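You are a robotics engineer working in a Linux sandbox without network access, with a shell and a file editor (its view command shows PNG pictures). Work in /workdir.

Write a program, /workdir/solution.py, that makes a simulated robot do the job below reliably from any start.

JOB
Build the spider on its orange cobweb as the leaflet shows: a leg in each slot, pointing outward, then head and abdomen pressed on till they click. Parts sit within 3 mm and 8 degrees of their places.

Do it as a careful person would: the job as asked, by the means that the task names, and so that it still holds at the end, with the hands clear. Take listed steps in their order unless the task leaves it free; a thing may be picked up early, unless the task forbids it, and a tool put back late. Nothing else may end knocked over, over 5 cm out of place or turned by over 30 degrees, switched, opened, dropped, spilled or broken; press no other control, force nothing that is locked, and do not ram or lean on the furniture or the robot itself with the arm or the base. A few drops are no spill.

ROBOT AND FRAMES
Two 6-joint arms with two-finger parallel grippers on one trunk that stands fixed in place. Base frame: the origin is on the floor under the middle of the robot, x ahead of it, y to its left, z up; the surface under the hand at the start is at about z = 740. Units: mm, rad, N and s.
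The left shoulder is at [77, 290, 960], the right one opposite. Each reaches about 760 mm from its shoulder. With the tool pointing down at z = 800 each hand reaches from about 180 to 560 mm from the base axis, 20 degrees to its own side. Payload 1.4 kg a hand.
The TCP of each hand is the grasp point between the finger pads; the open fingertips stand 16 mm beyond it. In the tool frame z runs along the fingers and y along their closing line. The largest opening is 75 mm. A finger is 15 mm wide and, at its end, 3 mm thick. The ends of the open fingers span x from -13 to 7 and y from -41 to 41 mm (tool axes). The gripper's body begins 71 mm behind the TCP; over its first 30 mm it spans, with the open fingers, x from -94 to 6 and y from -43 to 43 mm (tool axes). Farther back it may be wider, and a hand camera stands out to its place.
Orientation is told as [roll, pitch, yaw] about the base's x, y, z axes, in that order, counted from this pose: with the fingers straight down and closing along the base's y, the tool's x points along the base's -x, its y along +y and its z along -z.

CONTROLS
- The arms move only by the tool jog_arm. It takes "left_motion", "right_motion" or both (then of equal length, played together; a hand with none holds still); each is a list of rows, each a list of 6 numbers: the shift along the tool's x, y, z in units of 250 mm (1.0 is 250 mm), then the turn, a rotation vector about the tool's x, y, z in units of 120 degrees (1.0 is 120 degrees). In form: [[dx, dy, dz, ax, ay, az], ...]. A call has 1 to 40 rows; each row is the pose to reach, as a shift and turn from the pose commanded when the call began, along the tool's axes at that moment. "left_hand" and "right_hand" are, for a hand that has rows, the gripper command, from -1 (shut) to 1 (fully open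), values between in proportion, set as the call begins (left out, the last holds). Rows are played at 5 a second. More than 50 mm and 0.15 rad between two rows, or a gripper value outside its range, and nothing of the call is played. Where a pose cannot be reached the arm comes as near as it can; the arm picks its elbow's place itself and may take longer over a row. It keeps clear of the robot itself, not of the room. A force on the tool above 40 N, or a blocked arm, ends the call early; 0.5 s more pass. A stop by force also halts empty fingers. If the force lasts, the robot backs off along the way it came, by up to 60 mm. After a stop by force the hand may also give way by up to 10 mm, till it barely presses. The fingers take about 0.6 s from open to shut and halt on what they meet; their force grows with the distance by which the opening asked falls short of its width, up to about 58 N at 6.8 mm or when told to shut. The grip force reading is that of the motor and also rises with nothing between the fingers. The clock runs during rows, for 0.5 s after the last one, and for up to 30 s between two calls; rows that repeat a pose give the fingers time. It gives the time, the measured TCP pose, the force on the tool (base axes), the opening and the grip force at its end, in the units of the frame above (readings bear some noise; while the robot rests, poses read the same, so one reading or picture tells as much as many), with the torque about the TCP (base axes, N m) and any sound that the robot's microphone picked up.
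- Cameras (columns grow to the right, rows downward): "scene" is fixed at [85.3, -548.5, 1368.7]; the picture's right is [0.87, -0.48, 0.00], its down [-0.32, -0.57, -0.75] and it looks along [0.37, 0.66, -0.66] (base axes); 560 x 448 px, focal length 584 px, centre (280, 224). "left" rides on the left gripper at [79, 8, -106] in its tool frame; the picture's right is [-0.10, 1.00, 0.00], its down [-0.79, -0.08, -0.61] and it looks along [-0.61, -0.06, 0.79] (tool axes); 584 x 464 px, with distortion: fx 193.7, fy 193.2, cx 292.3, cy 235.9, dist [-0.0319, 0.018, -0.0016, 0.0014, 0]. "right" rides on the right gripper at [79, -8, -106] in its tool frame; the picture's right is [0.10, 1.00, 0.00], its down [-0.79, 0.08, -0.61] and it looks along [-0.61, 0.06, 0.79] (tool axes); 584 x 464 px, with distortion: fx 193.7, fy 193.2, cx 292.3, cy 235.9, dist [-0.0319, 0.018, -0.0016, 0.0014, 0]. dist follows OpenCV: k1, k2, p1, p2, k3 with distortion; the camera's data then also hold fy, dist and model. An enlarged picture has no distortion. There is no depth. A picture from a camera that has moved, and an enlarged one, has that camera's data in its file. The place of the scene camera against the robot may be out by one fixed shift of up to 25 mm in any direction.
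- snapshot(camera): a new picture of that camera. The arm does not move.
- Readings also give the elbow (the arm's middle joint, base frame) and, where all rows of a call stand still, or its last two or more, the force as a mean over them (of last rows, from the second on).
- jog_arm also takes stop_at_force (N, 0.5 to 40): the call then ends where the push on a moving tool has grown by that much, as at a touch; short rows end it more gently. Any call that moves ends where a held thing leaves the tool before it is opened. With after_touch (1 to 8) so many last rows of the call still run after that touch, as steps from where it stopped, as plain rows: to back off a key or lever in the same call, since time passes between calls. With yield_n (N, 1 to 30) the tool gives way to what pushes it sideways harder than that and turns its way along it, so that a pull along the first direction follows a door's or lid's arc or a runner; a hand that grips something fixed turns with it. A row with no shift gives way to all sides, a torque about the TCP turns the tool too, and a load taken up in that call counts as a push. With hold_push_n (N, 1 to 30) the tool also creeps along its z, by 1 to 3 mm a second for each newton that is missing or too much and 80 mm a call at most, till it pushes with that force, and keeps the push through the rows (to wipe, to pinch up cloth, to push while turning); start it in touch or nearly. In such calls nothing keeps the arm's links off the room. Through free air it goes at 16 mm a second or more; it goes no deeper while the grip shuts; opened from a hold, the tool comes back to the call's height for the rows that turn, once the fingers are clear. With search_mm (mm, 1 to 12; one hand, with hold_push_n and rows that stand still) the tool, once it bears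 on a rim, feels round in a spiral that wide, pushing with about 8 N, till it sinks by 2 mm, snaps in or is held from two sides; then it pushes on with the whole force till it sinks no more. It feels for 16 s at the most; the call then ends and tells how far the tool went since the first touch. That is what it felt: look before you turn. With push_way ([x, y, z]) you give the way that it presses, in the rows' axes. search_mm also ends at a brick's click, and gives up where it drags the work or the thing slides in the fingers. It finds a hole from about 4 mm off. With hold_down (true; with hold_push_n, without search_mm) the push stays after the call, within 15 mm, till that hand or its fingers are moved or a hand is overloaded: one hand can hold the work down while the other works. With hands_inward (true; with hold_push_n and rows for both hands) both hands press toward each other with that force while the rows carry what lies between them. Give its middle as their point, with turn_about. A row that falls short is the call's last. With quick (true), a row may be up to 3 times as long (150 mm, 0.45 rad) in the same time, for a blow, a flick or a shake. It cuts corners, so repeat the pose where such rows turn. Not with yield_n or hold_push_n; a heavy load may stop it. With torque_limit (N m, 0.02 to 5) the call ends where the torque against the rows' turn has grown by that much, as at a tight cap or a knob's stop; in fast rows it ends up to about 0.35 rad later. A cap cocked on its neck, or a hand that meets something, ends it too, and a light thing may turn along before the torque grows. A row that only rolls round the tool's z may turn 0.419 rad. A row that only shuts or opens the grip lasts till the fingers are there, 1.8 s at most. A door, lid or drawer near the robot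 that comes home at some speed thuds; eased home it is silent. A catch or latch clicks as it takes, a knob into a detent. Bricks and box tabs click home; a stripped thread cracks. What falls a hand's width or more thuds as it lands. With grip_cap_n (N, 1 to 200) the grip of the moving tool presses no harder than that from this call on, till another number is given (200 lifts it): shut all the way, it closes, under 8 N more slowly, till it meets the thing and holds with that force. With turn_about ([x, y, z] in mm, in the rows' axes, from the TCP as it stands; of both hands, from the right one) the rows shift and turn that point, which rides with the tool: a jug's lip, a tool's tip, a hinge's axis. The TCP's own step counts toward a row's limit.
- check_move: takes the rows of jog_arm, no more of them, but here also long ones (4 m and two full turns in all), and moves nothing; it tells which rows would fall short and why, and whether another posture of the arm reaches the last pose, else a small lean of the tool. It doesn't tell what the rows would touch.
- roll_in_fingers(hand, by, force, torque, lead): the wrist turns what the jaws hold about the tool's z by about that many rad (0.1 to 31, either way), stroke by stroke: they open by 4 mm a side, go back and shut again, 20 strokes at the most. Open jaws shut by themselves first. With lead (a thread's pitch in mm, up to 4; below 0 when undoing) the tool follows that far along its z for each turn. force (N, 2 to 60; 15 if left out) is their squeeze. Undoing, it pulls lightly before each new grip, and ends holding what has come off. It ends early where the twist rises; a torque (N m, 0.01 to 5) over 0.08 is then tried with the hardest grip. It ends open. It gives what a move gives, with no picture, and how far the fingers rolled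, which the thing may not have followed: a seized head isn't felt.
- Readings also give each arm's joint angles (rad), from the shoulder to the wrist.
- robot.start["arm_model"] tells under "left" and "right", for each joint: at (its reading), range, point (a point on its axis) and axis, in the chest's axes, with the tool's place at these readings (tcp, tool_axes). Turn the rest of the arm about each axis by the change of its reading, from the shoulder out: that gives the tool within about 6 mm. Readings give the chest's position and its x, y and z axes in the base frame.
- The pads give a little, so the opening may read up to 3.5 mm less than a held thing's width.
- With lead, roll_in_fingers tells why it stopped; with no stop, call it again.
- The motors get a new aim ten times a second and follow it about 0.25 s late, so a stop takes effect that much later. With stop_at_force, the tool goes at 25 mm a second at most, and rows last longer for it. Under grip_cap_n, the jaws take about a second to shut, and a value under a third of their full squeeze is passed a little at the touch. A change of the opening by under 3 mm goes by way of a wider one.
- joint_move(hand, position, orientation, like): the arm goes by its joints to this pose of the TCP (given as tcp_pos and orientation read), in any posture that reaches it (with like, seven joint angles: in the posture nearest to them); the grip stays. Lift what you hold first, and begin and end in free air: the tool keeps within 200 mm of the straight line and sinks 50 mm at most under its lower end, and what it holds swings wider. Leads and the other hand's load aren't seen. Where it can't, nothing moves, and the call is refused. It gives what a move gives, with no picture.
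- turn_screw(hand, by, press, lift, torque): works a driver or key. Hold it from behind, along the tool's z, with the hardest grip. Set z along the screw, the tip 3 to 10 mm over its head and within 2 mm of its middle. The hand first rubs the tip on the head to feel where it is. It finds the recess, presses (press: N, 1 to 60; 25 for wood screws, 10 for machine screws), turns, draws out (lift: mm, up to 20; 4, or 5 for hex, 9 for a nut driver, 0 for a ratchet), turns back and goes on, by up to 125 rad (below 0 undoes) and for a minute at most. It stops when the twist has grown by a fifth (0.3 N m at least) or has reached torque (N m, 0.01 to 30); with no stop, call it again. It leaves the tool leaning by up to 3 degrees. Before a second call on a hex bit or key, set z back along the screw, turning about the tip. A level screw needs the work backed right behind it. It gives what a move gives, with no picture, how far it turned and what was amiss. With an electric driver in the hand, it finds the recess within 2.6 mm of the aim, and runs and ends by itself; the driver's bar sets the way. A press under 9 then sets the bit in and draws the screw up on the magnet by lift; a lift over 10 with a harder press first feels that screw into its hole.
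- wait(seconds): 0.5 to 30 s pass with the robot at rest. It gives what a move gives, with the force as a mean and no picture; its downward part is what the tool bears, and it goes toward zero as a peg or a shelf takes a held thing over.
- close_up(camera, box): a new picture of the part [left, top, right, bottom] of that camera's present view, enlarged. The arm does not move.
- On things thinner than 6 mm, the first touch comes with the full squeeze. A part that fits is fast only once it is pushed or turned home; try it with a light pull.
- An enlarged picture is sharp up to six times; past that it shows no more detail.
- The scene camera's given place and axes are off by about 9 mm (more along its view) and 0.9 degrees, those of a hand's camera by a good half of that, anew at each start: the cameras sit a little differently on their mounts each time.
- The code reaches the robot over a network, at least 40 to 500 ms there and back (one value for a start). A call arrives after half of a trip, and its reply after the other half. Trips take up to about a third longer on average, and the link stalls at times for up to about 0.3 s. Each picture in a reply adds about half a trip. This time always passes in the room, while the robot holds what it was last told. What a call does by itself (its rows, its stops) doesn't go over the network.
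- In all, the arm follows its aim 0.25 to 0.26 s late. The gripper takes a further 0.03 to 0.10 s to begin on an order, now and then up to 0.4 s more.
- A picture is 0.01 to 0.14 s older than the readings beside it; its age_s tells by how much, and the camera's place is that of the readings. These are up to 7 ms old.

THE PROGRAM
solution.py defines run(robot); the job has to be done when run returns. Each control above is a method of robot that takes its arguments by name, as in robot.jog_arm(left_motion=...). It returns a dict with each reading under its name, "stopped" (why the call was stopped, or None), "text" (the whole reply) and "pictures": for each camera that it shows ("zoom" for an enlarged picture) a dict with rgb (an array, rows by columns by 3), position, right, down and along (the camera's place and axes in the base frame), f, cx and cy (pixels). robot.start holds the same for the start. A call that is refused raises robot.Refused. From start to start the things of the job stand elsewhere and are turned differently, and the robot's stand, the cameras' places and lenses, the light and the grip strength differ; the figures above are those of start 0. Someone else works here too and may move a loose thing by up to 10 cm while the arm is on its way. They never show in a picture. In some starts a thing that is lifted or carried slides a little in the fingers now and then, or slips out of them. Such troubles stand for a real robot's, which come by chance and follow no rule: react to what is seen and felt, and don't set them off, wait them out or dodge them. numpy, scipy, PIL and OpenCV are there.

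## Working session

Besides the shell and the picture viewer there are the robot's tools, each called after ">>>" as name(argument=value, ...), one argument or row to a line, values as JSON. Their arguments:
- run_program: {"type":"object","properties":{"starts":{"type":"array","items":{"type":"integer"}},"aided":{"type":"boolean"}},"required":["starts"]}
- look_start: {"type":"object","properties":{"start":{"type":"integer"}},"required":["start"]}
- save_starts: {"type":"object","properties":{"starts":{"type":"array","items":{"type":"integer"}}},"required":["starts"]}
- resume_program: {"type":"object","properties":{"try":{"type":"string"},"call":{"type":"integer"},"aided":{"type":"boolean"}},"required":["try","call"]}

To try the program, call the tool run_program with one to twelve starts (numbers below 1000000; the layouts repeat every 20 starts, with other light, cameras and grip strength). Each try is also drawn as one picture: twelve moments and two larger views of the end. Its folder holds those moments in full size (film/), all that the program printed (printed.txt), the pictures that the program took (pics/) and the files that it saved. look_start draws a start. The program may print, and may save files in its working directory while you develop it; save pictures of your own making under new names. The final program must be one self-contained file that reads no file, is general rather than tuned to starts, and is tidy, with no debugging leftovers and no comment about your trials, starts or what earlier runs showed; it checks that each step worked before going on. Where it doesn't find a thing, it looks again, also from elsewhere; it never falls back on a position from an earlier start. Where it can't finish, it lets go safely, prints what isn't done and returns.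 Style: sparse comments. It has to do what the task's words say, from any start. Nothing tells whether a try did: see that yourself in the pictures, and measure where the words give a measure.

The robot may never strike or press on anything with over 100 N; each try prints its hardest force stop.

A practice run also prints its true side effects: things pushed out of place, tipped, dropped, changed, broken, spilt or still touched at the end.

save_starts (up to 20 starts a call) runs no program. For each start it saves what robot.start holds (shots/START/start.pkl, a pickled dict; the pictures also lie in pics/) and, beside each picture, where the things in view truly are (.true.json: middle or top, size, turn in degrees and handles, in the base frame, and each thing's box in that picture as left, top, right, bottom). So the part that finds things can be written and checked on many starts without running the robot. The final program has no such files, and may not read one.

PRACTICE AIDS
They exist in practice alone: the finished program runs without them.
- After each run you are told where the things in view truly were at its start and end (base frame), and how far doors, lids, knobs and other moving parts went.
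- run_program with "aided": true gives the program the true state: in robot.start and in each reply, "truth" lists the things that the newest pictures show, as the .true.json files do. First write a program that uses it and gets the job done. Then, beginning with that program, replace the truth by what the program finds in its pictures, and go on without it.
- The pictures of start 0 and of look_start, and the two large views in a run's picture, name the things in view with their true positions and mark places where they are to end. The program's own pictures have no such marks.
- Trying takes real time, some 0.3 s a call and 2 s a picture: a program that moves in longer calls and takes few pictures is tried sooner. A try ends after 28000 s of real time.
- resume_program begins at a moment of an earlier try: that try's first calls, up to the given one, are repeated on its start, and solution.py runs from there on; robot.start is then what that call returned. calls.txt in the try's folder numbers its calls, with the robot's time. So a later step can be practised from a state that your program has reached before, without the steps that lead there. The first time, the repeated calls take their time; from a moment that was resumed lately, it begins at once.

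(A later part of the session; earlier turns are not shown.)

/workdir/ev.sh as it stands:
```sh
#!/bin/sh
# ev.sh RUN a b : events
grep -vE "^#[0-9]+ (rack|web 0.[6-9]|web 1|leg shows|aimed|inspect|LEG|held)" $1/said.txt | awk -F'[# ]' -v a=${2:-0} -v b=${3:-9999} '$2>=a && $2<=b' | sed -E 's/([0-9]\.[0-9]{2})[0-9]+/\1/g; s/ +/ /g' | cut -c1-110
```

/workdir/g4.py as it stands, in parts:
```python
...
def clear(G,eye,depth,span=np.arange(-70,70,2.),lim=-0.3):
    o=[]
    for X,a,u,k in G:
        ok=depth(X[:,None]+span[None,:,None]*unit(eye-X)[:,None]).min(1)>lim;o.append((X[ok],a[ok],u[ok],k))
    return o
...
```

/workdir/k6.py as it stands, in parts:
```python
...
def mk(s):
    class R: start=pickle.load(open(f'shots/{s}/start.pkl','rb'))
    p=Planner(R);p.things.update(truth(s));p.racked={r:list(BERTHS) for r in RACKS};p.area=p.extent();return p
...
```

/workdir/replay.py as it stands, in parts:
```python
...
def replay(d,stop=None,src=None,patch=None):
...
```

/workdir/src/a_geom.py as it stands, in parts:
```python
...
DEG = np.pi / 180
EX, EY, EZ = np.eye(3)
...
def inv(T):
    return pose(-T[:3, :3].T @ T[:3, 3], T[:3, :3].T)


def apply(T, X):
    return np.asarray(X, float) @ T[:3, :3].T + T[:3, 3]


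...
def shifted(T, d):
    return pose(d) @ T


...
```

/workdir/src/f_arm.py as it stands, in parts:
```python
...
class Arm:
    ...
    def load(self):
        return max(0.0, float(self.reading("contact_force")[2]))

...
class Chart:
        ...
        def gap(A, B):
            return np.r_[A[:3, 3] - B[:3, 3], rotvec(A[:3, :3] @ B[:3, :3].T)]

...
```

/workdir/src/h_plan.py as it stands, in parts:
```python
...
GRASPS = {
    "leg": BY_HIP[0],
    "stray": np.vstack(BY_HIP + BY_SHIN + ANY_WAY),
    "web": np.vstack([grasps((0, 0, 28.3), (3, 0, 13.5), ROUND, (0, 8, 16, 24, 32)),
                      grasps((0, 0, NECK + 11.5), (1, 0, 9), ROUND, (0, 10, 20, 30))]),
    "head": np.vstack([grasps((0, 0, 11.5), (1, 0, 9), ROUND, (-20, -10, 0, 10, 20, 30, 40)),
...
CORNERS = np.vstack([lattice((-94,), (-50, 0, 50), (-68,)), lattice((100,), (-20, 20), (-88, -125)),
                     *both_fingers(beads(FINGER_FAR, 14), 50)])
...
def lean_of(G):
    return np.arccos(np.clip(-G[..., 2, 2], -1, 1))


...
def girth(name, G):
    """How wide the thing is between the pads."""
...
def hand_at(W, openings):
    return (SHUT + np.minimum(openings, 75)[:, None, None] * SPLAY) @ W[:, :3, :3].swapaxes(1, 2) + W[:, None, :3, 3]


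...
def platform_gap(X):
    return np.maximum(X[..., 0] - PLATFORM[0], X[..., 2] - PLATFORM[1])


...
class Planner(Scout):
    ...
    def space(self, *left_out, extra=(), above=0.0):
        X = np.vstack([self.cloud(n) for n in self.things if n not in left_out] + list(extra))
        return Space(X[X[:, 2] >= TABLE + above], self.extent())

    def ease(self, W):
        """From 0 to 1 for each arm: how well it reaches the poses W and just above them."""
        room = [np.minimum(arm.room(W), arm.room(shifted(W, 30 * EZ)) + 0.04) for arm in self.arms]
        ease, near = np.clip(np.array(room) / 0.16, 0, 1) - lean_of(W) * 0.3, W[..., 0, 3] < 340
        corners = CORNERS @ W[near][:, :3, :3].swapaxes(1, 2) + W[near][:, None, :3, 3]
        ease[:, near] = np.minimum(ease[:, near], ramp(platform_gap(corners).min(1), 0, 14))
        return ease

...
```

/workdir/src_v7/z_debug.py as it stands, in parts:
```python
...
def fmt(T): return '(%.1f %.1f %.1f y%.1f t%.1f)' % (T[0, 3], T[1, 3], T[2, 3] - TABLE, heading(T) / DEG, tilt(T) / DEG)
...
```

```bash
cd /workdir && ./ev.sh runs/040_start60 | head -70; cat runs/040_start60/printed.txt | tail -30; ls runs/040_start60
```

```text
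#24 find head 0.74 125 (268.1 145.3 -0.0 y-0.3 t0.2)
#25 find abdomen 0.90 130 (227.5 -86.3 -0.7 y90.8 t0.9)
#25 web(387.5 -4.5 0.0 y-94.0 t0.0) rack0(402.9 121.0 0.0 y89.2 t0.0) rack1(400.9 -161.6 0.0 y-90.6 t0.0) head
#33 INTO web 0
#36 in hand 0.93 70 [ 0.17 0.05 0.06 0.05 -0. 0.03] 7.3
#42 DOWN [ 0.27 0.36 -0.79 0.13 -0.12 -0.04] [-2.2 -3. 6.1] False
#54 INTO web 1
#56 in hand 0.76 57 [0.1 0.05 0.03 0.03 0. 0.02] 7.0
#62 DOWN [-0.29 -0.82 0.44 -0.13 -0.19 -0.03] [-0.3 0.4 6.6] False
#73 INTO web 2
#75 in hand 0.77 59 [ 0.1 0.06 0.04 0.02 -0.02 0.02] 7.2
#81 DOWN [ 0.68 0.02 -0.39 0.23 0.03 -0.1 ] [3. 4.6 8.6] False
#93 INTO web 3
#95 in hand 0.97 69 [ 0.13 -0. 0.02 -0.05 0.04 -0.02] 6.6
#101 DOWN [-0.38 -0.23 -0.29 -0.23 0.19 0.19] [ 4.6 -1.4 7.7] False
#112 INTO web 4
#115 in hand 0.73 53 [ 0.43 0.06 0.13 -0. -0. -0.01] 6.9
#121 DOWN [-0.28 0.03 -0.25 -0.04 0.11 -0.01] [-0.7 -0.5 6.6] False
#133 INTO web 5
#135 in hand 0.81 62 [ 0.39 0.06 0.15 -0.03 0.02 -0.02] 7.2
#141 DOWN [ 0.44 -0.05 -1.13 -0.02 0.21 -0.14] [ 0.4 -3.1 6.5] False
#152 INTO web 6
#154 in hand 0.54 42 [ 0.29 0.06 0.14 -0.01 -0.01 -0. ] 7.2
#160 DOWN [ 0.29 -0.12 -1.8 0.1 -0.04 -0.22] [ 2. -2.2 5.2] False
#172 INTO web 7
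#174 in hand 0.86 66 [ 0.08 -0.1 0.04 -0.02 -0.02 -0.01] 7.2
#180 DOWN [-0.26 -0.11 0.5 -0.34 0.01 -0.04] [0.8 0.2 6.8] False
#192 PART head right 0.66 20
#195 head 0.80 135 [-6.44 -1.36 1.16 1.01 0.3 -0.3 ]
#199 in hand 0.83 88 [-1.6 0.63 -0.11 0.6 0.21 -0.88] 45.3
#201 in hand 0.88 94 [ 1.23 -0.53 0.96 -0.66 -0.28 1.14] 45.3
#203 LET FALL head (387.6 -4.3 93.5 y-93.8 t0.2)
#205 TROUBLE injected 
#205 DROPPED head
#212 find head 0.80 107 (394.6 -22.0 63.2 y-21.6 t141.7)
#212 FALLEN head left (394.6 -22.0 63.2 y-21.6 t141.7) 0.30 165
#215 head 0.71 94 [-0.87 -0.69 0.37 -0.8 3.6 0.15]
#219 in hand 0.78 88 [ 1.47 -0.23 -0.88 -0.05 -0.5 -0.69] 45.4
#219 TURN 12 19.99 0.41
#222 taker sees 0.70 119 [ 0.23 -0.65 4.3 -0.2 -1.63 0.14]
#228 in hand 0.65 91 [ 0.02 -0.43 -0.9 -0.91 0.63 0.08] 45.6
#228 ASIDE head (261.9 -173.3 0.0 y102.4 t0.0) False
#231 set down (259.8 -172.3 1.3 y102.2 t0.7) 5.5 45.6
#238 find head 0.81 137 (262.8 -171.8 2.9 y102.2 t0.8)
#238 PART head right 0.80 0
#242 head 0.68 115 [-0.58 1.59 -0.09 0.62 0.11 0.1 ]
#246 in hand 0.76 99 [ 0.58 0.09 0.66 0.24 -0.28 0.07] 45.5
#248 in hand 0.80 105 [-0.13 0.06 -0.18 0.14 0.09 -0.26] 45.5
#255 DOWN [ 0.49 -0.04 6.5 0.06 0.02 -0.01] [-0.2 0.5 7.3] False
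#256 MORE 3.20 12.5
#257 PRESS 18 [ 2.48 0.17 -1.67 0.57 -0.46 0.06] [ 1.5 3. 19.3] True
#261 CHECK 0.69 [-0.43 0.39 0.52 1.62 0.17 -0.02]
#261 CARRY abdomen right (227.5 -86.3 0.0 y90.8 t0.0) (261.9 -113.3 0.0 y170.8 t0.0) 10
#264 abdomen 0.84 152 [-0.86 4.87 -1.65 0.6 -0.03 -0.44]
#268 in hand 0.87 136 [0.07 1.57 0.25 0.6 0.09 0.46] 48.2
#271 set down (262.2 -111.4 -2.0 y170.5 t0.2) 9.4 48.2
#275 abdomen 0.84 152 [-0.08 -2.44 -1.05 0.76 -0.15 -0.02]
#275 PART abdomen left 0.95 20
#279 abdomen 0.00 0 [ 0. 0. 0. 0. -0. -40.]
#279 TROUBLE the abdomen is not where it was 
#283 find abdomen 0.82 125 (200.7 -71.7 -0.3 y166.8 t0.5)
#283 TROUBLE found no free place for the abdomen 
#283 TROUBLE found no free place for the abdomen 
#283 TROUBLE found no free place for the abdomen 
#283 TROUBLE found no free place for the abdomen 
#283 TROUBLE found no free place for the abdomen 
#283 TROUBLE found no free place for the abdomen 
#283 TROUBLE found no free place for the abdomen 
#283 TROUBLE found no free place for the abdomen 
#283 TROUBLE found no free place for the abdomen 
let fall head
Setback: injected
Setback: the abdomen is not where it was
Setback: found no free place for the abdomen
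Setback: found no free place for the abdomen
Setback: found no free place for the abdomen
Setback: found no free place for the abdomen
Setback: found no free place for the abdomen
Setback: found no free place for the abdomen
Setback: found no free place for the abdomen
Setback: found no free place for the abdomen
Setback: found no free place for the abdomen
Setback: found no free place for the abdomen
Setback: found no free place for the abdomen
Setback: found no free place for the abdomen
Setback: found no free place for the abdomen
Setback: found no free place for the abdomen
Setback: found no free place for the abdomen
Setback: found no free place for the abdomen
['abdomen']
calls 284 pics 92 cpu 68
calls.txt
film
film.png
log.pkl
pics
printed.txt
said.txt
solution.py
```

```bash
cd /workdir && cat src/f_arm.py; cat src/x10.py; cat replay.py
```

```text
# ---------------------------------------------------------------- one arm with its camera

ROW = np.r_[np.full(3, 250.0), np.full(3, 120 * DEG)]
CRUISE = TABLE + 140


class Trouble(Exception):
    """A step did not go as it should."""


class Lost(Trouble):
    """A thing was not found, even after looking from everywhere."""


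class Link:
    """The robot, with its latest readings and a count of the clicks heard."""

    def __init__(self, robot):
        self.robot, self.readings, self.clicks = robot, dict(robot.start), 0

    def call(self, control, **arguments):
        try:
            reply = getattr(self.robot, control)(**arguments)
        except self.robot.Refused as refusal:
            raise Trouble(f"{control} was refused: {refusal}") from refusal
        self.readings.update(reply)
        self.clicks += any(word in str(reply.get("heard")) for word in ("snap", "click"))
        return reply


class Arm:
    def __init__(self, link, name):
        start = link.readings
        self.link, self.name, self.side = link, name, 1 if name == "left" else -1
        self.chain = Chain(start["arm_model"][name], np.array(start["chest position"], float))
        self.offsets, self.gain, self.calibrated = np.zeros(6), np.ones(3), False
        self.lens = View(start["pictures"][name])
        self.mount = inv(self.read) @ camera_pose(start["pictures"][name])
        self.command, self.doubt = self.read, 0.25
        self.clasped, self.shunned = None, []

    def reading(self, key):
        return np.array(self.link.readings[f"{self.name}_{key}"], float)

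    @property
    def read(self):
        return pose(self.reading("tcp_pos"), Rotation.from_euler("xyz", self.reading("orientation")).as_matrix() @ DOWN)

    @property
    def tool(self):
        return self.chain.offset_by(self.read, self.offsets)

    @property
    def aim(self):
        return self.chain.offset_by(self.command, self.offsets)

    @property
    def camera(self):
        return self.tool @ self.mount

    @property
    def width(self):
        return float(self.reading("width"))

    @property
    def load(self):
        return max(0.0, float(self.reading("contact_force")[2]))

    @property
    def emptied(self):
        return self.clasped is not None and self.width < self.clasped - 3

    def room(self, T):
        room = self.chain.room(T, self.offsets)
        for S in self.shunned:
            near = np.linalg.norm(T[..., :2, 3] - S[:2, 3], axis=-1) < 25
            alike = (T[..., :3, :3] * S[:3, :3]).sum((-1, -2)) > 2.96
            room = np.where(near & alike, np.minimum(room, 0.04), room)
        return room

    def eased(self, T, room=0.1):
        """T, tipped as little as needed to be within easy reach."""
        axis = rot(EZ * self.chain.solve(T)[0][0])[:, 1]
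        tips = [pose(T[:3, 3], rot(axis * a * DEG) @ T[:3, :3]) for a in sorted(range(-40, 41, 2), key=abs)]
        return tips[int(np.argmax(np.minimum(self.room(np.array(tips)), room)))]

    def line(self, A, B, step):
        """Poses from A to B: straight, but drawn in where that would overstretch the arm."""
        (a, b), ends = self.chain.solve(np.array([A, B]))
        n = int(max(1, np.ceil(norm(B[:3, 3] - A[:3, 3]) / step), np.ceil(np.abs(b - a)[[0, 4, 5]].sum() / 0.11),
                    np.ceil(abs((b - a)[1:4].sum()) / 0.06)))
        path = []
        for t in np.arange(1, n + 1) / n:
            T = pose(A[:3, 3] + t * (B[:3, 3] - A[:3, 3]), self.chain.tool(a + t * (b - a))[:3, :3])
            q, reach = self.chain.solve(T)
            lack = min(0.12, ends[0] + t * (ends[1] - ends[0])) - reach
            path.append(shifted(T, -105 * max(0.0, lack) * rot(EZ * q[0])[:, 0]))
        return path

    def play(self, poses, opening=None, **options):
        goal, poses = poses[-1], [self.chain.offset_by(T, -self.offsets) for T in poses]
        options[self.name + "_motion"] = [(untwist(inv(self.command) @ T) / ROW).tolist() for T in poses]
        if opening is not None:
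            options[self.name + "_hand"], self.clasped = float(np.clip(opening / 37.5 - 1, -1, 1)), None
        reply = self.link.call("jog_arm", **options)
        lag = untwist(inv(poses[-1]) @ self.read)
        # The commanded pose is not reported, so it is kept track of here.
        if "push_way" in options and not reply["stopped"]:
            way = np.array(options["push_way"])
            self.command, self.doubt = poses[-1] @ pose(way * (lag[:3] @ way + 2 + 0.42 * self.load)), 0.5
        elif reply["stopped"] or norm(lag / spread(7, 2.5)) > 1:
            self.command, self.doubt = self.read, 0.5
        else:
            self.command, self.doubt = poses[-1] @ twist(self.doubt * lag), max(0.25, 0.75 * self.doubt)
        if self.emptied:
            raise Trouble(f"the {self.name} hand lost what it held")
        if reply["stopped"] or ("push_way" not in options and norm(lag / spread(16, 6)) > 1):
            self.shunned.append(goal)
            raise Trouble(f"the {self.name} arm fell short: {reply['stopped'] or 'out of reach'}")

    def move(self, *goals, step=25.0, opening=None):
        """Goes through the goals in free air."""
        path = [self.aim]
        for T in goals:
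            path += self.line(path[-1], T, step)
        for k in range(1, len(path), 39):
            piece = path[k:k + 39]
            self.play(piece + piece[-1:], opening)
            opening = None

    def press(self, force, rows):
        """Sinks till it bears on something with that force."""
        self.play([self.aim] * rows, hold_push_n=force, push_way=(self.aim[:3, :3].T @ -EZ).tolist())

    def let_go(self, opening):
        """Stops pressing, then opens."""
        self.play([shifted(self.tool, 0.25 * self.load * EZ)] * 2)
        self.grip(opening)

    def rise(self, mm):
        self.move(shifted(self.aim, min(mm, 25) * EZ), self.eased(shifted(self.aim, mm * EZ), 0.08), step=8)

    def overhead(self, T):
        return self.eased(shifted(T, EZ * max(0.0, CRUISE - T[2, 3])))

    def travel(self, T, opening=None):
        """Up and across to above T."""
        if opening is not None and abs(opening - self.width) < 1:
            opening = None
        self.move(self.overhead(self.aim), self.overhead(T), opening=opening)

    def lower(self, *goals, step=10.0):
        self.move(*goals, step=step)
        if self.load > 12 and self.tool[2, 3] > goals[-1][2, 3] + 4:
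            raise Trouble(f"the {self.name} hand met something on its way down")

    def hover(self, T, height):
        self.lower(self.eased(shifted(T, height * EZ)), step=12)

    def park(self):
        T = pose((250, 390 * self.side, 960), facing(0))
        if norm(self.tool[:3, 3] - T[:3, 3]) > 60:
            self.move(self.overhead(self.aim), self.eased(T), step=35)

    def vantage(self, target, offset):
        """A pose with the camera about offset from target, and target clear of the fingers."""
        for back in range(0, 300, 15):
            eye = target + offset - back * EX
            yaw = 0.6 * np.arctan2(*(eye - self.chain.base)[1::-1])
            ahead = (target - eye) @ rot(EZ * yaw)
            R = facing(yaw, np.arctan2(ahead[0], -ahead[2]) - 9 * DEG)
            T = pose(eye - R @ self.mount[:3, 3], R)
            if self.room(T) > 0.08:
                break
        return T

    def grip(self, opening):
        self.play([self.aim] * 4, opening)

    def picture(self, at=None, radius=0.0, masked=True):
        """The whole view, or an enlargement round the point at."""
        if at is None:
            pic = self.link.call("snapshot", camera=self.name)["pictures"][self.name]
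        else:
            p = apply(inv(self.camera), at)
            size = np.array([self.lens.w, self.lens.h])
            half = size / 2 * np.clip(2 * radius * self.lens.f[0] * norm(p) / max(p[2], 20) ** 2 / size[1], 1 / 6, 0.9)
            middle = np.clip(self.lens.project(p), half + 1, size - half - 1)
            box = [int(round(v)) for v in np.r_[middle - half, middle + half]]
            pic = self.link.call("close_up", camera=self.name, box=box)["pictures"]["zoom"]
        view = View(pic, self.gain)
        if masked:
            view.mask = self.own_shape(view)
        return view

    def own_shape(self, view):
        mask = np.zeros((view.h, view.w), np.uint8)
        finger = np.stack([FINGER_NEAR, FINGER_NEAR * [1, 0, 1], FINGER_FAR], 1)
        pieces = [V for i in range(3) for V in both_fingers(finger[i:i + 2].reshape(-1, 3), self.width + 0.6)]
        for V in pieces + [lattice((-94, 8), (-58, 58), (-60, -104)), lattice((-80, -8), (-34, 34), (-100, -135))]:
            uv = np.clip(view.project(apply(inv(self.mount), V)), -3000, 3000)
            cv2.fillConvexPoly(mask, cv2.convexHull(np.round(uv).astype(np.int32)), 1)
        return cv2.dilate(mask, np.ones((5, 5), np.uint8))

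    def calibrate(self):
        """Finds where the camera really sits from the outline of the open fingers."""
        view = self.picture(apply(self.tool, (7, 0, -4)), 47, masked=False)
        model, T, way = finger_model(self.width), inv(self.mount), unit(self.mount[:3, 3])
        guesses = [search(view, model, T @ pose(d * way), spread(8, 0.4), 16, keep=3).T for d in (-12, -6, 0, 6, 12)]
        r = max((fit(view, model, S, spread(6, 0.4), T) for S in guesses), key=lambda r: r.hits)
        if r.share > 0.55:
            self.mount, self.calibrated = inv(r.T), True


class Chart:
    """Where things stand. Sightings of the web and the racks also teach the arms their joint offsets."""

    MARKS = ("web", "rack0", "rack1")

    def __init__(self, arms):
        self.arms, self.things = arms, {}
        self.cov = np.diag(np.r_[np.tile(np.array([0.8, 1.5, 2, 2.5, 2, 3]) * DEG, 2), np.ones(9)] ** 2)

    def index(self, name):
        return 12 + 3 * self.MARKS.index(name) + np.arange(3)

    def put(self, name, T):
        self.things[name] = T if name == "stray" or (name in MODELS and askew(T)) else levelled(T)
        if name in self.MARKS:
            self.loosen(name, 60, 20)

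    def loosen(self, name, mm, deg):
        k = self.index(name)
        self.cov[k, k] += spread(mm, deg)[[0, 1, 5]] ** 2

    def sighted(self, arm, name, r):
        seen = arm.camera @ r.T
        if name not in self.things:
            self.put(name, seen)

        def gap(A, B):
            return np.r_[A[:3, 3] - B[:3, 3], rotvec(A[:3, :3] @ B[:3, :3].T)]

        joints = 6 * self.arms.index(arm) + np.arange(6)
        self.cov[joints, joints] += (0.12 * DEG) ** 2
        H = np.zeros((6, len(self.cov)))
        for k, dq in zip(joints, np.eye(6) * 1e-4):
            H[:, k] = gap(seen, arm.chain.offset_by(arm.read, arm.offsets + dq) @ arm.mount @ r.T) / 1e-4
        H[[0, 1, 5], self.index(name)] = 1
        turn, lever = np.kron(np.eye(2), seen[:3, :3]), np.eye(6)
        lever[:3, 3:] = np.cross(np.eye(3), seen[:3, 3] - arm.tool[:3, 3]).T
        noise = turn @ r.cov @ turn.T + lever @ np.diag(spread(1.2, 0.3) ** 2) @ lever.T
        surprise = gap(seen, self.things[name])
        if name == "web" and surprise @ np.linalg.solve(H @ self.cov @ H.T + noise, surprise) > 30:
            self.loosen(name, 30, 10)
        K = self.cov @ H.T @ np.linalg.inv(H @ self.cov @ H.T + noise)
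        x = K @ surprise
        self.cov = self.cov - K @ H @ self.cov
        for k, a in enumerate(self.arms):
            a.offsets = a.offsets + x[6 * k:6 * k + 6]
        for mark in set(self.MARKS) & set(self.things):
            T, d = self.things[mark], x[self.index(mark)]
            self.things[mark] = flat(T[0, 3] + d[0], T[1, 3] + d[1], heading(T) + d[2])
def inject(j, rng, wanted):
    """lets go of the held thing at a random moment of its way; wanted: numbers of the holds"""
    play, seen = Arm.play, {}
    def f(arm, poses, opening=None, **o):
        h = j.hold
        if h and h.arm is arm and opening is None and not o and arm.clasped and h.name != "stray" and (h.slot is not None or h.name in PARTS or not seen):
            if id(h) not in seen: seen[id(h)] = [h, int(rng.integers(6, 45)) if (h.name, sum(v[0].name == h.name for v in seen.values())) in wanted else 10 ** 6]
            left = seen[id(h)][1]
            seen[id(h)][1] -= len(poses)
            if 0 <= left < len(poses) or (left < 100 and poses[-1][2, 3] < 822 and poses[-1][2, 3] < arm.aim[2, 3] - 5):
                left = min(left, len(poses) - 1); seen[id(h)][1] = 10 ** 6
                if left: play(arm, poses[:left])
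                w = arm.clasped
                say('LET FALL', h.name, fmt(h.place)); print('let fall', h.name)
                play(arm, [arm.aim] * 4, w + 18); play(arm, [arm.aim] * 4, 0)
                arm.clasped = w
                raise Trouble("injected")
        return play(arm, poses, opening, **o)
    Arm.play = f

@guarded
def run(robot):
    j = Builder(robot)
    rng = np.random.default_rng(int(robot.start["left_tcp_pos"][0] * 10) + SEED)
    inject(j, rng, WANTED(rng))
    j.build()
    print(j.undone())
SEED = 2
WANTED = lambda rng: [("head", 0)] + [("abdomen", 0)] * (rng.random() < 0.4)
"""replay.py RUN [module]: runs the current solution.py on the logged replies of RUN"""
import pickle,glob,sys,json,os,numpy as np,cv2
class Done(BaseException): pass
class Replay:
    class Refused(Exception): pass
    def __init__(s,d,stop=None):
        s.start,s.log=pickle.load(open(d+'/log.pkl','rb'));s.k=0;s.stop=stop;s.d=d
        s.files=sorted(f for f in glob.glob(d+'/pics/*.png') if not os.path.basename(f).startswith('000'))
        s.start=dict(s.start,pictures={c:s.pic(d+f'/pics/000_{c}.png') for c in('left','right','scene')});s.n=0
    def pic(s,f):
        P=json.load(open(f[:-4]+'.json'));P['rgb']=cv2.imread(f)[...,::-1].copy();return P
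    def __getattr__(s,c):
        def f(**a):
            if s.k>=len(s.log) or s.k==s.stop: raise Done()
            c0,a0,o=s.log[s.k];s.k+=1
            if c0!=c: print('DIVERGED at',s.k,c0,c);raise Done()
            if isinstance(o,str): raise s.Refused(o)
            o=dict(o)
            if o.get('pictures'):
                (key,p),=o['pictures'].items();s.file=s.files[s.n];o['pictures']={key:dict(p,rgb=s.pic(s.file)['rgb'])};s.n+=1
            return o
        return f
def replay(d,stop=None,src=None,patch=None):
    G={'__name__':'sol'};exec(compile(open(src or d+'/solution.py').read(),'sol','exec'),G)
    if patch: patch(G)
    R=Replay(d,stop);J=[];init=G['Scout'].__init__
    def grab(self,r): J.append(self);init(self,r)
    G['Scout'].__init__=grab
    try: G['run'](R)
    except Done: pass
    return G,J[0],R
def picfile(d,k):
    st,log=pickle.load(open(d+'/log.pkl','rb'));files=sorted(f for f in glob.glob(d+'/pics/*.png') if not os.path.basename(f).startswith('000'))
    return files[sum(c[0] in('snapshot','close_up') for c in log[:k])-1]
if __name__=='__main__':
    if sys.argv[1]=='pic': print(*[picfile(sys.argv[2],int(k)) for k in sys.argv[3:]])
    else: replay(sys.argv[1],src='solution.py',patch=lambda G:G.update(ECHO=True))
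```

```bash
cd /workdir && cat > k16.py <<'E'
import replay,numpy as np,pickle
G,J,R=replay.replay('runs/040_start60',stop=283)
globals().update({k:v for k,v in G.items() if not k.startswith('__')})
print({n:fmt(T) for n,T in J.things.items()},J.area)
pickle.dump((J.things,J.area,J.racked,J.filled,J.fitted,[a.offsets for a in J.arms]),open('p60.pkl','wb'))
name='abdomen';T=J.things[name];W=T@GRASPS[name];w=girth(name,GRASPS[name])
sp=J.space(name)
e=J.ease(W);g=sp.gap(hand_at(W,w+16))
room=[np.minimum(arm.room(W), arm.room(shifted(W, 30 * EZ)) + 0.04) for arm in J.arms]
c=CORNERS @ W[:, :3, :3].swapaxes(1, 2) + W[:, None, :3, 3]
for i in range(64): print(i,'lean %.0f'%(lean_of(W[i])/DEG),'w %.0f'%w[i],e[:,i].round(2),'gap %.1f'%g[i],np.round([r[i] for r in room],2),'corner %.0f'%platform_gap(c[i]).min())
E
python3 k16.py; cat k10.py; ls runs/040_start60/film; cat src/e_chain.py; sed -n 1,80p src/c_models.py
```

```text
let fall head
Setback: injected
Setback: the abdomen is not where it was
Setback: found no free place for the abdomen
Setback: found no free place for the abdomen
Setback: found no free place for the abdomen
Setback: found no free place for the abdomen
Setback: found no free place for the abdomen
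Setback: found no free place for the abdomen
Setback: found no free place for the abdomen
Setback: found no free place for the abdomen
Setback: found no free place for the abdomen
Setback: found no free place for the abdomen
Setback: found no free place for the abdomen
Setback: found no free place for the abdomen
Setback: found no free place for the abdomen
Setback: found no free place for the abdomen
Setback: found no free place for the abdomen
Setback: found no free place for the abdomen
calls 283 pics 92 cpu 84
{'web': '(388.4 -5.5 0.0 y-94.1 t0.0)', 'rack0': '(404.2 122.0 0.0 y89.6 t0.0)', 'rack1': '(401.8 -161.8 0.0 y-90.4 t0.0)', 'abdomen': '(200.7 -71.7 0.0 y166.8 t0.0)'} [[ 191.9  -228.28]
 [ 487.5   187.82]]
0 lean 30 w 50 [-0.16 -0.16] gap -60.8 [-0.28 -0.62] corner -61
1 lean 25 w 50 [-0.13 -0.13] gap -60.3 [-0.04 -0.64] corner -60
2 lean 20 w 50 [ 0.  -0.1] gap -59.6 [ 0.14 -0.66] corner -60
3 lean 15 w 50 [ 0.   -0.08] gap -51.1 [ 0.3  -0.68] corner -51
4 lean 10 w 50 [ 0.   -0.05] gap -46.6 [ 0.43 -0.71] corner -41
5 lean 5 w 50 [ 0.   -0.03] gap -42.5 [ 0.56 -0.74] corner -35
6 lean 0 w 50 [0. 0.] gap -39.3 [ 0.68 -0.76] corner -31
7 lean 5 w 50 [ 0.   -0.03] gap -36.8 [ 0.76 -0.79] corner -28
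8 lean 10 w 50 [ 0.   -0.05] gap -36.8 [ 0.78 -0.81] corner -26
9 lean 15 w 50 [ 0.   -0.08] gap -36.4 [ 0.8  -0.84] corner -23
10 lean 20 w 50 [ 0.  -0.1] gap -35.5 [ 0.82 -0.86] corner -21
11 lean 25 w 50 [ 0.   -0.13] gap -35.8 [ 0.85 -0.89] corner -19
12 lean 30 w 50 [ 0.   -0.16] gap -34.6 [ 0.87 -0.91] corner -18
13 lean 35 w 50 [ 0.   -0.18] gap -33.5 [ 0.87 -0.93] corner -16
14 lean 40 w 50 [ 0.   -0.21] gap -32.4 [ 0.79 -0.96] corner -15
15 lean 45 w 50 [ 0.   -0.24] gap -31.4 [ 0.72 -0.98] corner -13
16 lean 30 w 50 [-0.16  0.  ] gap -36.4 [-0.37  0.37] corner -8
17 lean 25 w 50 [-0.13  0.  ] gap -36.2 [-0.38  0.47] corner -8
18 lean 20 w 50 [-0.1  0. ] gap -37.2 [-0.39  0.57] corner -7
19 lean 15 w 50 [-0.08  0.  ] gap -36.7 [-0.4   0.67] corner -7
20 lean 10 w 50 [-0.05  0.  ] gap -37.9 [-0.42  0.77] corner -8
21 lean 5 w 50 [-0.03  0.  ] gap -39.1 [-0.44  0.87] corner -10
22 lean 0 w 50 [0. 0.] gap -40.3 [-0.47  0.88] corner -11
23 lean 5 w 50 [-0.03  0.  ] gap -41.1 [-0.49  0.78] corner -13
24 lean 10 w 50 [-0.05  0.  ] gap -42.3 [-0.52  0.69] corner -22
25 lean 15 w 50 [-0.08  0.  ] gap -43.8 [-0.56  0.6 ] corner -31
26 lean 20 w 50 [-0.1  0. ] gap -44.9 [-0.59  0.51] corner -32
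27 lean 25 w 50 [-0.13  0.  ] gap -46.0 [-0.62  0.42] corner -33
28 lean 30 w 50 [-0.16  0.  ] gap -47.0 [-0.66  0.34] corner -34
29 lean 35 w 50 [-0.18  0.  ] gap -49.8 [-0.7   0.26] corner -39
30 lean 40 w 50 [-0.21  0.  ] gap -51.9 [-0.73  0.18] corner -40
31 lean 45 w 50 [-0.24  0.  ] gap -53.9 [-0.77  0.1 ] corner -41
32 lean 30 w 62 [0. 0.] gap -85.3 [0.22 0.49] corner -85
33 lean 25 w 62 [0. 0.] gap -77.7 [0.2  0.53] corner -77
34 lean 20 w 62 [0. 0.] gap -71.2 [0.17 0.58] corner -69
35 lean 15 w 62 [0. 0.] gap -64.5 [0.15 0.58] corner -64
36 lean 10 w 62 [0. 0.] gap -59.8 [0.12 0.52] corner -58
37 lean 5 w 62 [0. 0.] gap -54.1 [0.08 0.46] corner -52
38 lean 0 w 62 [0. 0.] gap -48.7 [0.05 0.41] corner -46
39 lean 5 w 62 [0. 0.] gap -43.7 [0.01 0.35] corner -41
40 lean 10 w 62 [-0.05  0.  ] gap -39.1 [-0.03  0.28] corner -36
41 lean 15 w 62 [-0.08  0.  ] gap -35.0 [-0.07  0.22] corner -31
42 lean 20 w 62 [-0.1  0. ] gap -31.4 [-0.12  0.15] corner -27
43 lean 25 w 62 [-0.13  0.  ] gap -25.4 [-0.17  0.09] corner -24
44 lean 30 w 62 [-0.16 -0.07] gap -21.1 [-0.22  0.01] corner -18
45 lean 35 w 62 [-0.18 -0.18] gap -15.0 [-0.27 -0.06] corner -11
46 lean 40 w 62 [-0.21 -0.21] gap -9.9 [-0.33 -0.14] corner -7
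47 lean 45 w 62 [-0.24 -0.24] gap -3.7 [-0.39 -0.22] corner -0
48 lean 30 w 62 [0.6  0.84] gap -0.3 [0.12 0.7 ] corner 14
49 lean 25 w 62 [0.87 0.87] gap 0.0 [0.24 0.77] corner 14
50 lean 20 w 62 [0.9 0.9] gap 0.4 [0.35 0.82] corner 15
51 lean 15 w 62 [0.92 0.92] gap 0.8 [0.45 0.88] corner 16
52 lean 10 w 62 [0.86 0.86] gap 0.7 [0.54 0.85] corner 12
53 lean 5 w 62 [0.33 0.33] gap -1.0 [0.63 0.8 ] corner 5
54 lean 0 w 62 [0. 0.] gap -4.3 [0.71 0.76] corner -3
55 lean 5 w 62 [0. 0.] gap -12.3 [0.79 0.72] corner -12
56 lean 10 w 62 [0. 0.] gap -21.9 [0.83 0.68] corner -22
57 lean 15 w 62 [0. 0.] gap -32.0 [0.8  0.66] corner -32
58 lean 20 w 62 [0. 0.] gap -42.7 [0.76 0.63] corner -43
59 lean 25 w 62 [0. 0.] gap -53.8 [0.73 0.61] corner -54
60 lean 30 w 62 [0. 0.] gap -65.2 [0.69 0.59] corner -65
61 lean 35 w 62 [0. 0.] gap -76.9 [0.66 0.53] corner -77
62 lean 40 w 62 [0. 0.] gap -88.8 [0.62 0.46] corner -89
63 lean 45 w 62 [0. 0.] gap -100.8 [0.58 0.39] corner -101
from k6 import *
A=pickle.load(open('arr.pkl','rb'))
rng=np.random.default_rng(1);bad=0;tot=0
for s in range(20):
    p=mk(s);p.things.update(A[s][0]);p.area=A[s][1];g=p.things['web']
    p.filled=list(range(8));p.racked={r:[] for r in RACKS}
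    for n in PARTS:
        T0=p.things[n];res=[]
        k=0
        while k<40:
            a=rng.uniform(0,6.283);d=rng.uniform(40,100)
            T=shifted(T0,[d*np.cos(a),d*np.sin(a),0])
            if T[0,3]<212: continue
            if p.space(n).tree.query(p.cloud(n,T))[0].min()<6: continue
            if np.hypot(*(T-g)[:2,3])<125: continue
            k+=1;p.things[n]=T
            take=p.merit(n,T,p.space(n),16).max()
            m=p.merit(n,T,p.space(n),16,p.seat_merit(n,g)).max()
            tot+=1
            if take<0.3: bad+=1;res.append('%s %.2f e%.2f'%(f(T),take,p.ease(T@GRASPS[n]).max()))
            p.things[n]=T0
        if res: print(s,n,f(T0),len(res),res[:5])
        del p.things[n];p.fitted.append(n)
print(bad,tot)
00_0s.png
01_30s.png
02_62s.png
03_93s.png
04_126s.png
05_167s.png
06_212s.png
07_263s.png
08_331s.png
09_416s.png
10_535s.png
11_639s.png


# ---------------------------------------------------------------- kinematics

class Chain:
    """Closed form of one arm: swing, shoulder, elbow, wrist, side and roll."""

    def __init__(self, model, chest):
        point = np.array(model["point"], float) + chest
        axis = unit(np.array(model["axis"][6], float))
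        hub = point[6] + axis * ((point[5] - point[6]) @ axis)
        upper, fore = point[3] - point[1], point[4] - point[3]
        self.base = np.r_[point[0, :2], point[1, 2]]
        self.offset = norm(point[1] - self.base)
        self.upper, self.fore, self.link = norm(upper), norm(fore), norm(hub - point[4])
        self.hub = np.array(model["tool_axes"], float) @ (hub - np.array(model["tcp"]) - chest)
        crook = model["at"][3] - np.arccos(unit(upper) @ unit(fore))
        span = np.array(model["range"], float)
        self.range = np.array([(-2.0, 2.0), span[1], (-1.0, span[3, 1] - crook), span[4] + crook,
                               span[5] - np.pi / 2, span[6]])

    def tool(self, q):
        T = pose(self.base, rot(EZ * q[0])) @ pose(self.offset * EX, rot(EY * q[1]))
        T = T @ pose(self.upper * EZ, rot(EY * q[2])) @ pose(self.fore * EZ, rot(EY * q[3]))
        return T @ pose(self.link * EZ, rot(EX * q[4]) @ rot(EZ * q[5])) @ pose(-self.hub)

    def solve(self, T):
        """Joint angles for any number of poses, and the reach to spare before the arm gets unsteady (in 100 mm)."""
        hub = T[..., :3, 3] + T[..., :3, :3] @ self.hub - self.base
        swing = np.arctan2(hub[..., 1], hub[..., 0])
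        c, s = np.cos(swing)[..., None], np.sin(swing)[..., None]
        out, across = c * T[..., 0, :3] + s * T[..., 1, :3], c * T[..., 1, :3] - s * T[..., 0, :3]
        pitch = np.arctan2(out[..., 2], T[..., 2, 2]) % (2 * np.pi)
        r = np.hypot(hub[..., 0], hub[..., 1]) - self.offset - self.link * np.sin(pitch)
        z = hub[..., 2] - self.link * np.cos(pitch)
        far = np.hypot(r, z)
        elbow = np.arccos(np.clip((far ** 2 - self.upper ** 2 - self.fore ** 2) / (2 * self.upper * self.fore), -1, 1))
        shoulder = np.arctan2(r, z) - np.arctan2(self.fore * np.sin(elbow), self.upper + self.fore * np.cos(elbow))
        q = np.stack([swing, shoulder, elbow, pitch - shoulder - elbow, -np.arcsin(np.clip(across[..., 2], -1, 1)),
                      np.arctan2(across[..., 0], across[..., 1])], -1)
        return q, (self.upper + self.fore - far - 5) / 100

    def room(self, T, slack=0.0):
        q, reach = self.solve(T)
        q = q - slack
        return np.minimum(np.minimum(q - self.range[:, 0], self.range[:, 1] - q).min(-1), reach)

    def offset_by(self, T, dq):
        q = self.solve(T)[0]
        return self.tool(q + dq) @ inv(self.tool(q)) @ T

# ---------------------------------------------------------------- the kit's parts (mm, origin on the table)

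PLATE, DISC, NECK, PEG = 4.0, 23.75, 31.3, 40.5
POST_Y, POST = 62.0, 15.6
SLOT_R = 25.0
SLOTS = np.radians([230, 198, 166, 134, -50, -18, 14, 46])


def circle(r, z, n=48, phase=0.0):
    a = phase + 2 * np.pi * np.arange(n) / n
    return np.c_[r * np.cos(a), r * np.sin(a), np.full(n, float(z))]


def ring_marks(r, z, kind, n=48):
    u = circle(1, 0, n)
    return marks(circle(r, z, n), np.cross(EZ, u), u, kind)


def polygon(V, kind, gap, trim=1.0):
    return [segment(a, b, np.cross(b - a, EZ), kind, gap, trim) for a, b in zip(V, np.roll(V, -1, 0))]


def chosen(group, ok):
    return group[0][ok], group[1][ok], group[2][ok], group[3]


def behind_body(X, eye):
    hidden = np.zeros(len(X), bool)
    for y, r, top in ((0, 36, DISC), (0, 17.5, NECK), (0, 8, PEG), (POST_Y, 13.5, POST), (POST_Y, 8, POST + 9)):
        a = X[:, :2] - [0, y]
        d = (eye[:2] - X[:, :2]) * np.clip((top - X[:, 2]) / (eye[2] - X[:, 2]), 0, 1)[:, None]
        s = np.clip(-(a * d).sum(1) / ((d * d).sum(1) + 1e-9), 0, 1)
        hidden |= (np.linalg.norm(a + s[:, None] * d, axis=1) < r) & (X[:, 2] < top - 1)
    return hidden


def web_threads():
    groups, sag = [], 1 - np.array([0, 0.116, 0.169, 0.169, 0.116, 0])
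    for a in (15 + 30 * np.arange(12)) * DEG:
        u = np.array([np.cos(a), np.sin(a), 0])
        r = (np.arange(3, 7)[:, None] + [0.3, 0.55, 0.75]).reshape(-1, 1) * 94 / 7
        groups.append(marks(r * u + PLATE * EZ, u, np.cross(EZ, u), "thread"))
        b = a + np.arange(6) * 6 * DEG
        for r in np.arange(3, 8) * 94 / 7:
            V = np.c_[r * sag * np.cos(b), r * sag * np.sin(b), np.full(6, PLATE)]
            d = unit(np.diff(V, axis=0))
            groups.append(marks((V[1:] + V[:-1]) / 2, d, np.cross(EZ, d), "thread"))
    return merged(groups)[0]


THREADS = web_threads()
RIM = merged(polygon(circle(100, PLATE, 12, 15 * DEG), "orange", 8, 5))[0]
SLOT_RIMS = merged([g for a in SLOTS for g in polygon(
    np.array([[-5.3, -3.3, DISC], [5.3, -3.3, DISC], [5.3, 3.3, DISC], [-5.3, 3.3, DISC]]) @ rot(EZ * a).T
    + SLOT_R * rot(EZ * a)[:, 0], "any", 2.5)])[0]


def disc_edge(eye):
    g = ring_marks(34.2, DISC, "purple")
    return chosen(g, ((eye - g[0]) * g[2]).sum(1) < 0)


def web_outline(eye):
    return [ring_marks(98.3, PLATE - 1, "orange", 90), disc_edge(eye)]


def web_model(eye):
    far = chosen(RIM, ((eye - RIM[0]) * RIM[2]).sum(1) < 0)
    return [chosen(g, ~behind_body(g[0], eye)) for g in (THREADS, far)] + [disc_edge(eye)]


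def web_and_slots(eye):
    return web_model(eye) + [chosen(SLOT_RIMS, ~behind_body(SLOT_RIMS[0], eye))]


def screened(model, X):
    """The model less what lies behind the points X."""
    def visible(eye):
        screen = cKDTree(unit(X - eye))
```

View /workdir/runs/040_start60/film.png

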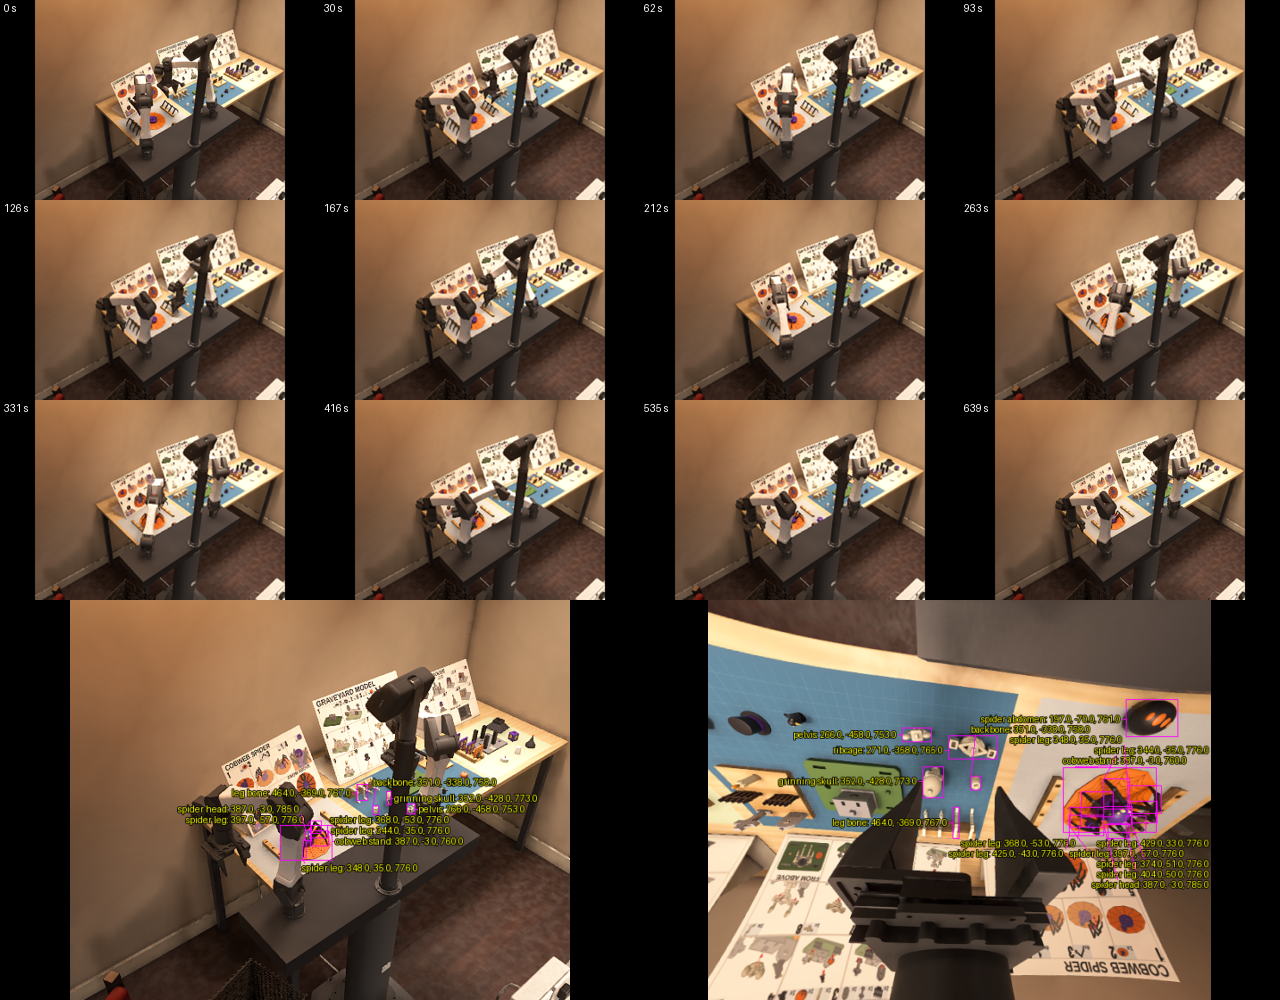

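```bash
cd /workdir && cat > k17.py <<'E'
import numpy as np,pickle,subprocess
from k6 import *
things,area,racked,filled,fitted,offs=pickle.load(open('p60.pkl','rb'))
p=mk(0);p.things.clear();p.things.update(things);p.area=area;p.racked=racked;p.filled=filled;p.fitted=fitted
name='abdomen';T=p.things[name];W=T@GRASPS[name];w=girth(name,GRASPS[name])
X=hand_at(W,w+16)
for i in range(46,54):
    g=platform_gap(X[i]);k=g.argmin();print(i,g.min().round(1),X[i][k].round(0),apply(inv(W[i]),X[i][k]).round(0),W[i][:3,2].round(2),W[i][:3,0].round(2))
E
python3 k17.py | tail -8; sed -n 1,30p k6.py; grep -n "FINGER_NEAR\|FINGER_FAR\|def hand_bulk" -A3 src/c_models.py | head -60; python3 - <<'E'
import json
print(json.load(open('/workdir/start0/pics/000_scene.json')))
E
```

```text
46 -9.9 [ 175. -110.  848.] [-66.  44. -48.] [-0.63  0.15 -0.77] [ 0.75 -0.17 -0.64]
47 -3.7 [ 181. -112.  854.] [-71.  44. -51.] [-0.69  0.16 -0.71] [ 0.69 -0.16 -0.71]
48 -0.3 [ 185. -109.  756.] [  7. -40.  16.] [-0.49  0.11 -0.87] [-0.84  0.2   0.5 ]
49 0.0 [ 185. -109.  755.] [  7. -40.  16.] [-0.41  0.1  -0.91] [-0.88  0.21  0.42]
50 0.4 [ 185. -109.  755.] [  7. -40.  16.] [-0.33  0.08 -0.94] [-0.92  0.21  0.34]
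51 0.8 [ 186. -109.  754.] [  7. -40.  16.] [-0.25  0.06 -0.97] [-0.94  0.22  0.26]
52 0.7 [180. -96. 861.] [ 35. -28. -88.] [-0.17  0.04 -0.98] [-0.96  0.22  0.17]
53 -1.0 [171. -94. 859.] [ 35. -28. -88.] [-0.08  0.02 -1.  ] [-0.97  0.23  0.09]
from dev import *
import pickle,time,sys
exec(lib('a','b','c','d','e','f','g','h'))
def truth(s):
    D={}
    for c in ('scene','left','right'):
        for t in json.load(open(f'/workdir/shots/{s}/pics/000_{c}.true.json'))['things']:
            D.setdefault(t['name'],set()).add((t['centre'][0],t['centre'][1],t['yaw']))
    L=sorted(D['spider leg']);ys=sorted({l[1] for l in L});x0=L[0][0]
    th={n:flat(*list(D[k])[0][:2],list(D[k])[0][2]*DEG) for n,k in (('web','cobweb stand'),('head','spider head'),('abdomen','spider abdomen'))}
    th['rack0']=flat(x0+63,ys[1]-30,90*DEG);th['rack1']=flat(x0+63,ys[0]+30,-90*DEG);return th
def mk(s):
    class R: start=pickle.load(open(f'shots/{s}/start.pkl','rb'))
    p=Planner(R);p.things.update(truth(s));p.racked={r:list(BERTHS) for r in RACKS};p.area=p.extent();return p
f=lambda T:'(%.0f %.0f %.0f)'%(T[0,3],T[1,3],heading(T)/DEG)
if __name__=='__main__':
  for s in range(20):
    p=mk(s);t=time.time();w=p.things['web'];g=p.stand_place();o=[s,f(w),'%.2f'%p.worth(w)]
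    if g is not w:
        o+=['->',f(g),'%.2f'%p.worth(g)]
        for n in PARTS:
            if p.in_lane(n,g): T=p.aside(n,g);o+=[n[:4],f(p.things[n]),f(T)];p.things[n]=T
        o+=['carry %.2f'%np.minimum(p.merit('web',w,p.space('web'),16),p.merit('web',g,p.space('web'),12)).max()]
        p.things['web']=g
    p.filled=list(range(8));p.racked={r:[] for r in RACKS}
    for n in PARTS:
        m=p.merit(n,p.things[n],p.space(n),16,p.seat_merit(n,g)).max();o+=[n[0]+'%.2f'%m]
        if m<FAIR:
            try: T=p.aside(n,g);o+=['regrasp',f(p.things[n]),f(T)];p.things[n]=T;o+=['%.2f'%p.merit(n,p.things[n],p.space(n),16,p.seat_merit(n,g)).max()]
            except Trouble as e:o+=[e]
225:FINGER_NEAR = np.array([[6.8, 2.63, 15.66], [7.17, 7.52, -12.83], [7.48, 18.67, -40.0], [7.7, 28.0, -62.0]])
226:FINGER_FAR = np.array([[-4.9, -0.07, 14.04], [-22.2, 0.38, -4.97], [-52.4, 2.47, -40.0], [-90.0, 4.0, -62.0]])
227-FINGER_FLANK = np.array([[-8.0, 1.5, 13.5], [-46.0, 1.5, -28.0]])
228-
229-
--
236:    for s, near, far in zip((1, -1), both_fingers(FINGER_NEAR, width), both_fingers(FINGER_FAR, width)):
237-        groups += [segment(near[i], near[i + 1], s * EY, "black", 2, 1.5) for i in (0, 1)]
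238-        groups += [segment(far[i], far[i + 1], -s * EY, "black", 2, 1.0) for i in (0, 1)]
239-        tip = near[0] + np.linspace(0.4, 0.6, 9)[:, None] * [-1.64, -2.63 * s, 0.34]
--
247:    near, far = (both_fingers(V, width)[int(side < 0)] for V in (FINGER_NEAR, FINGER_FLANK))
248-    groups = merged([segment(near[i], near[i + 1], EX, "black", 1.5, 2) for i in (0, 1)]
249-                    + [segment(*far, -EX, "black", 1.2)])
250-    return lambda eye: groups
--
269:def hand_bulk(width):
270:    edges = (FINGER_NEAR, FINGER_NEAR * [1, 0, 1], FINGER_FAR, FINGER_FAR + 3 * EY, (FINGER_NEAR + FINGER_FAR) / 2)
271-    fingers = both_fingers(np.vstack([beads(V, 6) for V in edges]), width)
272-    body = lattice(np.linspace(-94, 6, 6), np.linspace(-50, 50, 6), (-68, -101))
273-    camera = lattice((35, 65, 100), (-28, 0, 28), (-88, -125))
{'position': [85.3, -548.5, 1368.7], 'right': [0.8746, -0.4848, 0.0], 'down': [-0.3182, -0.5741, -0.7545], 'along': [0.3657, 0.6599, -0.6563], 'f': 584.1, 'cx': 280.0, 'cy': 224.0, 'age_s': 0.077}
```

View /workdir/start0/pics/000_scene.png

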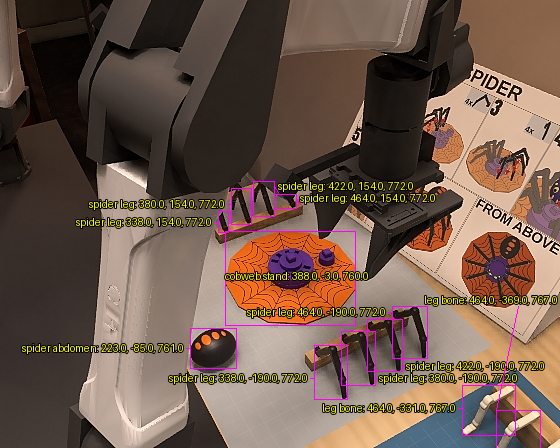

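```bash
cd /workdir && python3 - <<'E'
import glob,json,numpy as np
for f in sorted(glob.glob('runs/040_start60/pics/*.json')):
    d=json.load(open(f))
    if 'zoom' not in f: print(f,np.round(d['position']),np.round(d['along'],2))
E
```

```text
runs/040_start60/pics/000_left.json [ 228.  138. 1063.] [ 0.61 -0.07 -0.79]
runs/040_start60/pics/000_right.json [ 233. -128. 1090.] [ 0.61  0.06 -0.79]
runs/040_start60/pics/000_scene.json [-857.  981. 2148.] [ 0.6  -0.51 -0.61]
runs/040_start60/pics/005_left.json [ 180.  155. 1123.] [ 0.81 -0.24 -0.54]
runs/040_start60/pics/013_right.json [ 177. -156. 1121.] [ 0.81  0.24 -0.54]
runs/040_start60/pics/030_left.json [ 174.  153. 1124.] [ 0.82 -0.21 -0.54]
runs/040_start60/pics/222_left.json [ 341.  178. 1025.] [ 0.68 -0.2  -0.71]
runs/040_start60/pics/227_right.json [ 340. -186. 1021.] [ 0.68  0.18 -0.71]
runs/040_start60/pics/248_left.json [ 174.  152. 1124.] [ 0.81 -0.21 -0.55]
runs/040_start60/pics/276_left.json [ 171.  153. 1123.] [ 0.81 -0.22 -0.55]
runs/040_start60/pics/325_left.json [ 175.  151. 1123.] [ 0.81 -0.22 -0.54]
```

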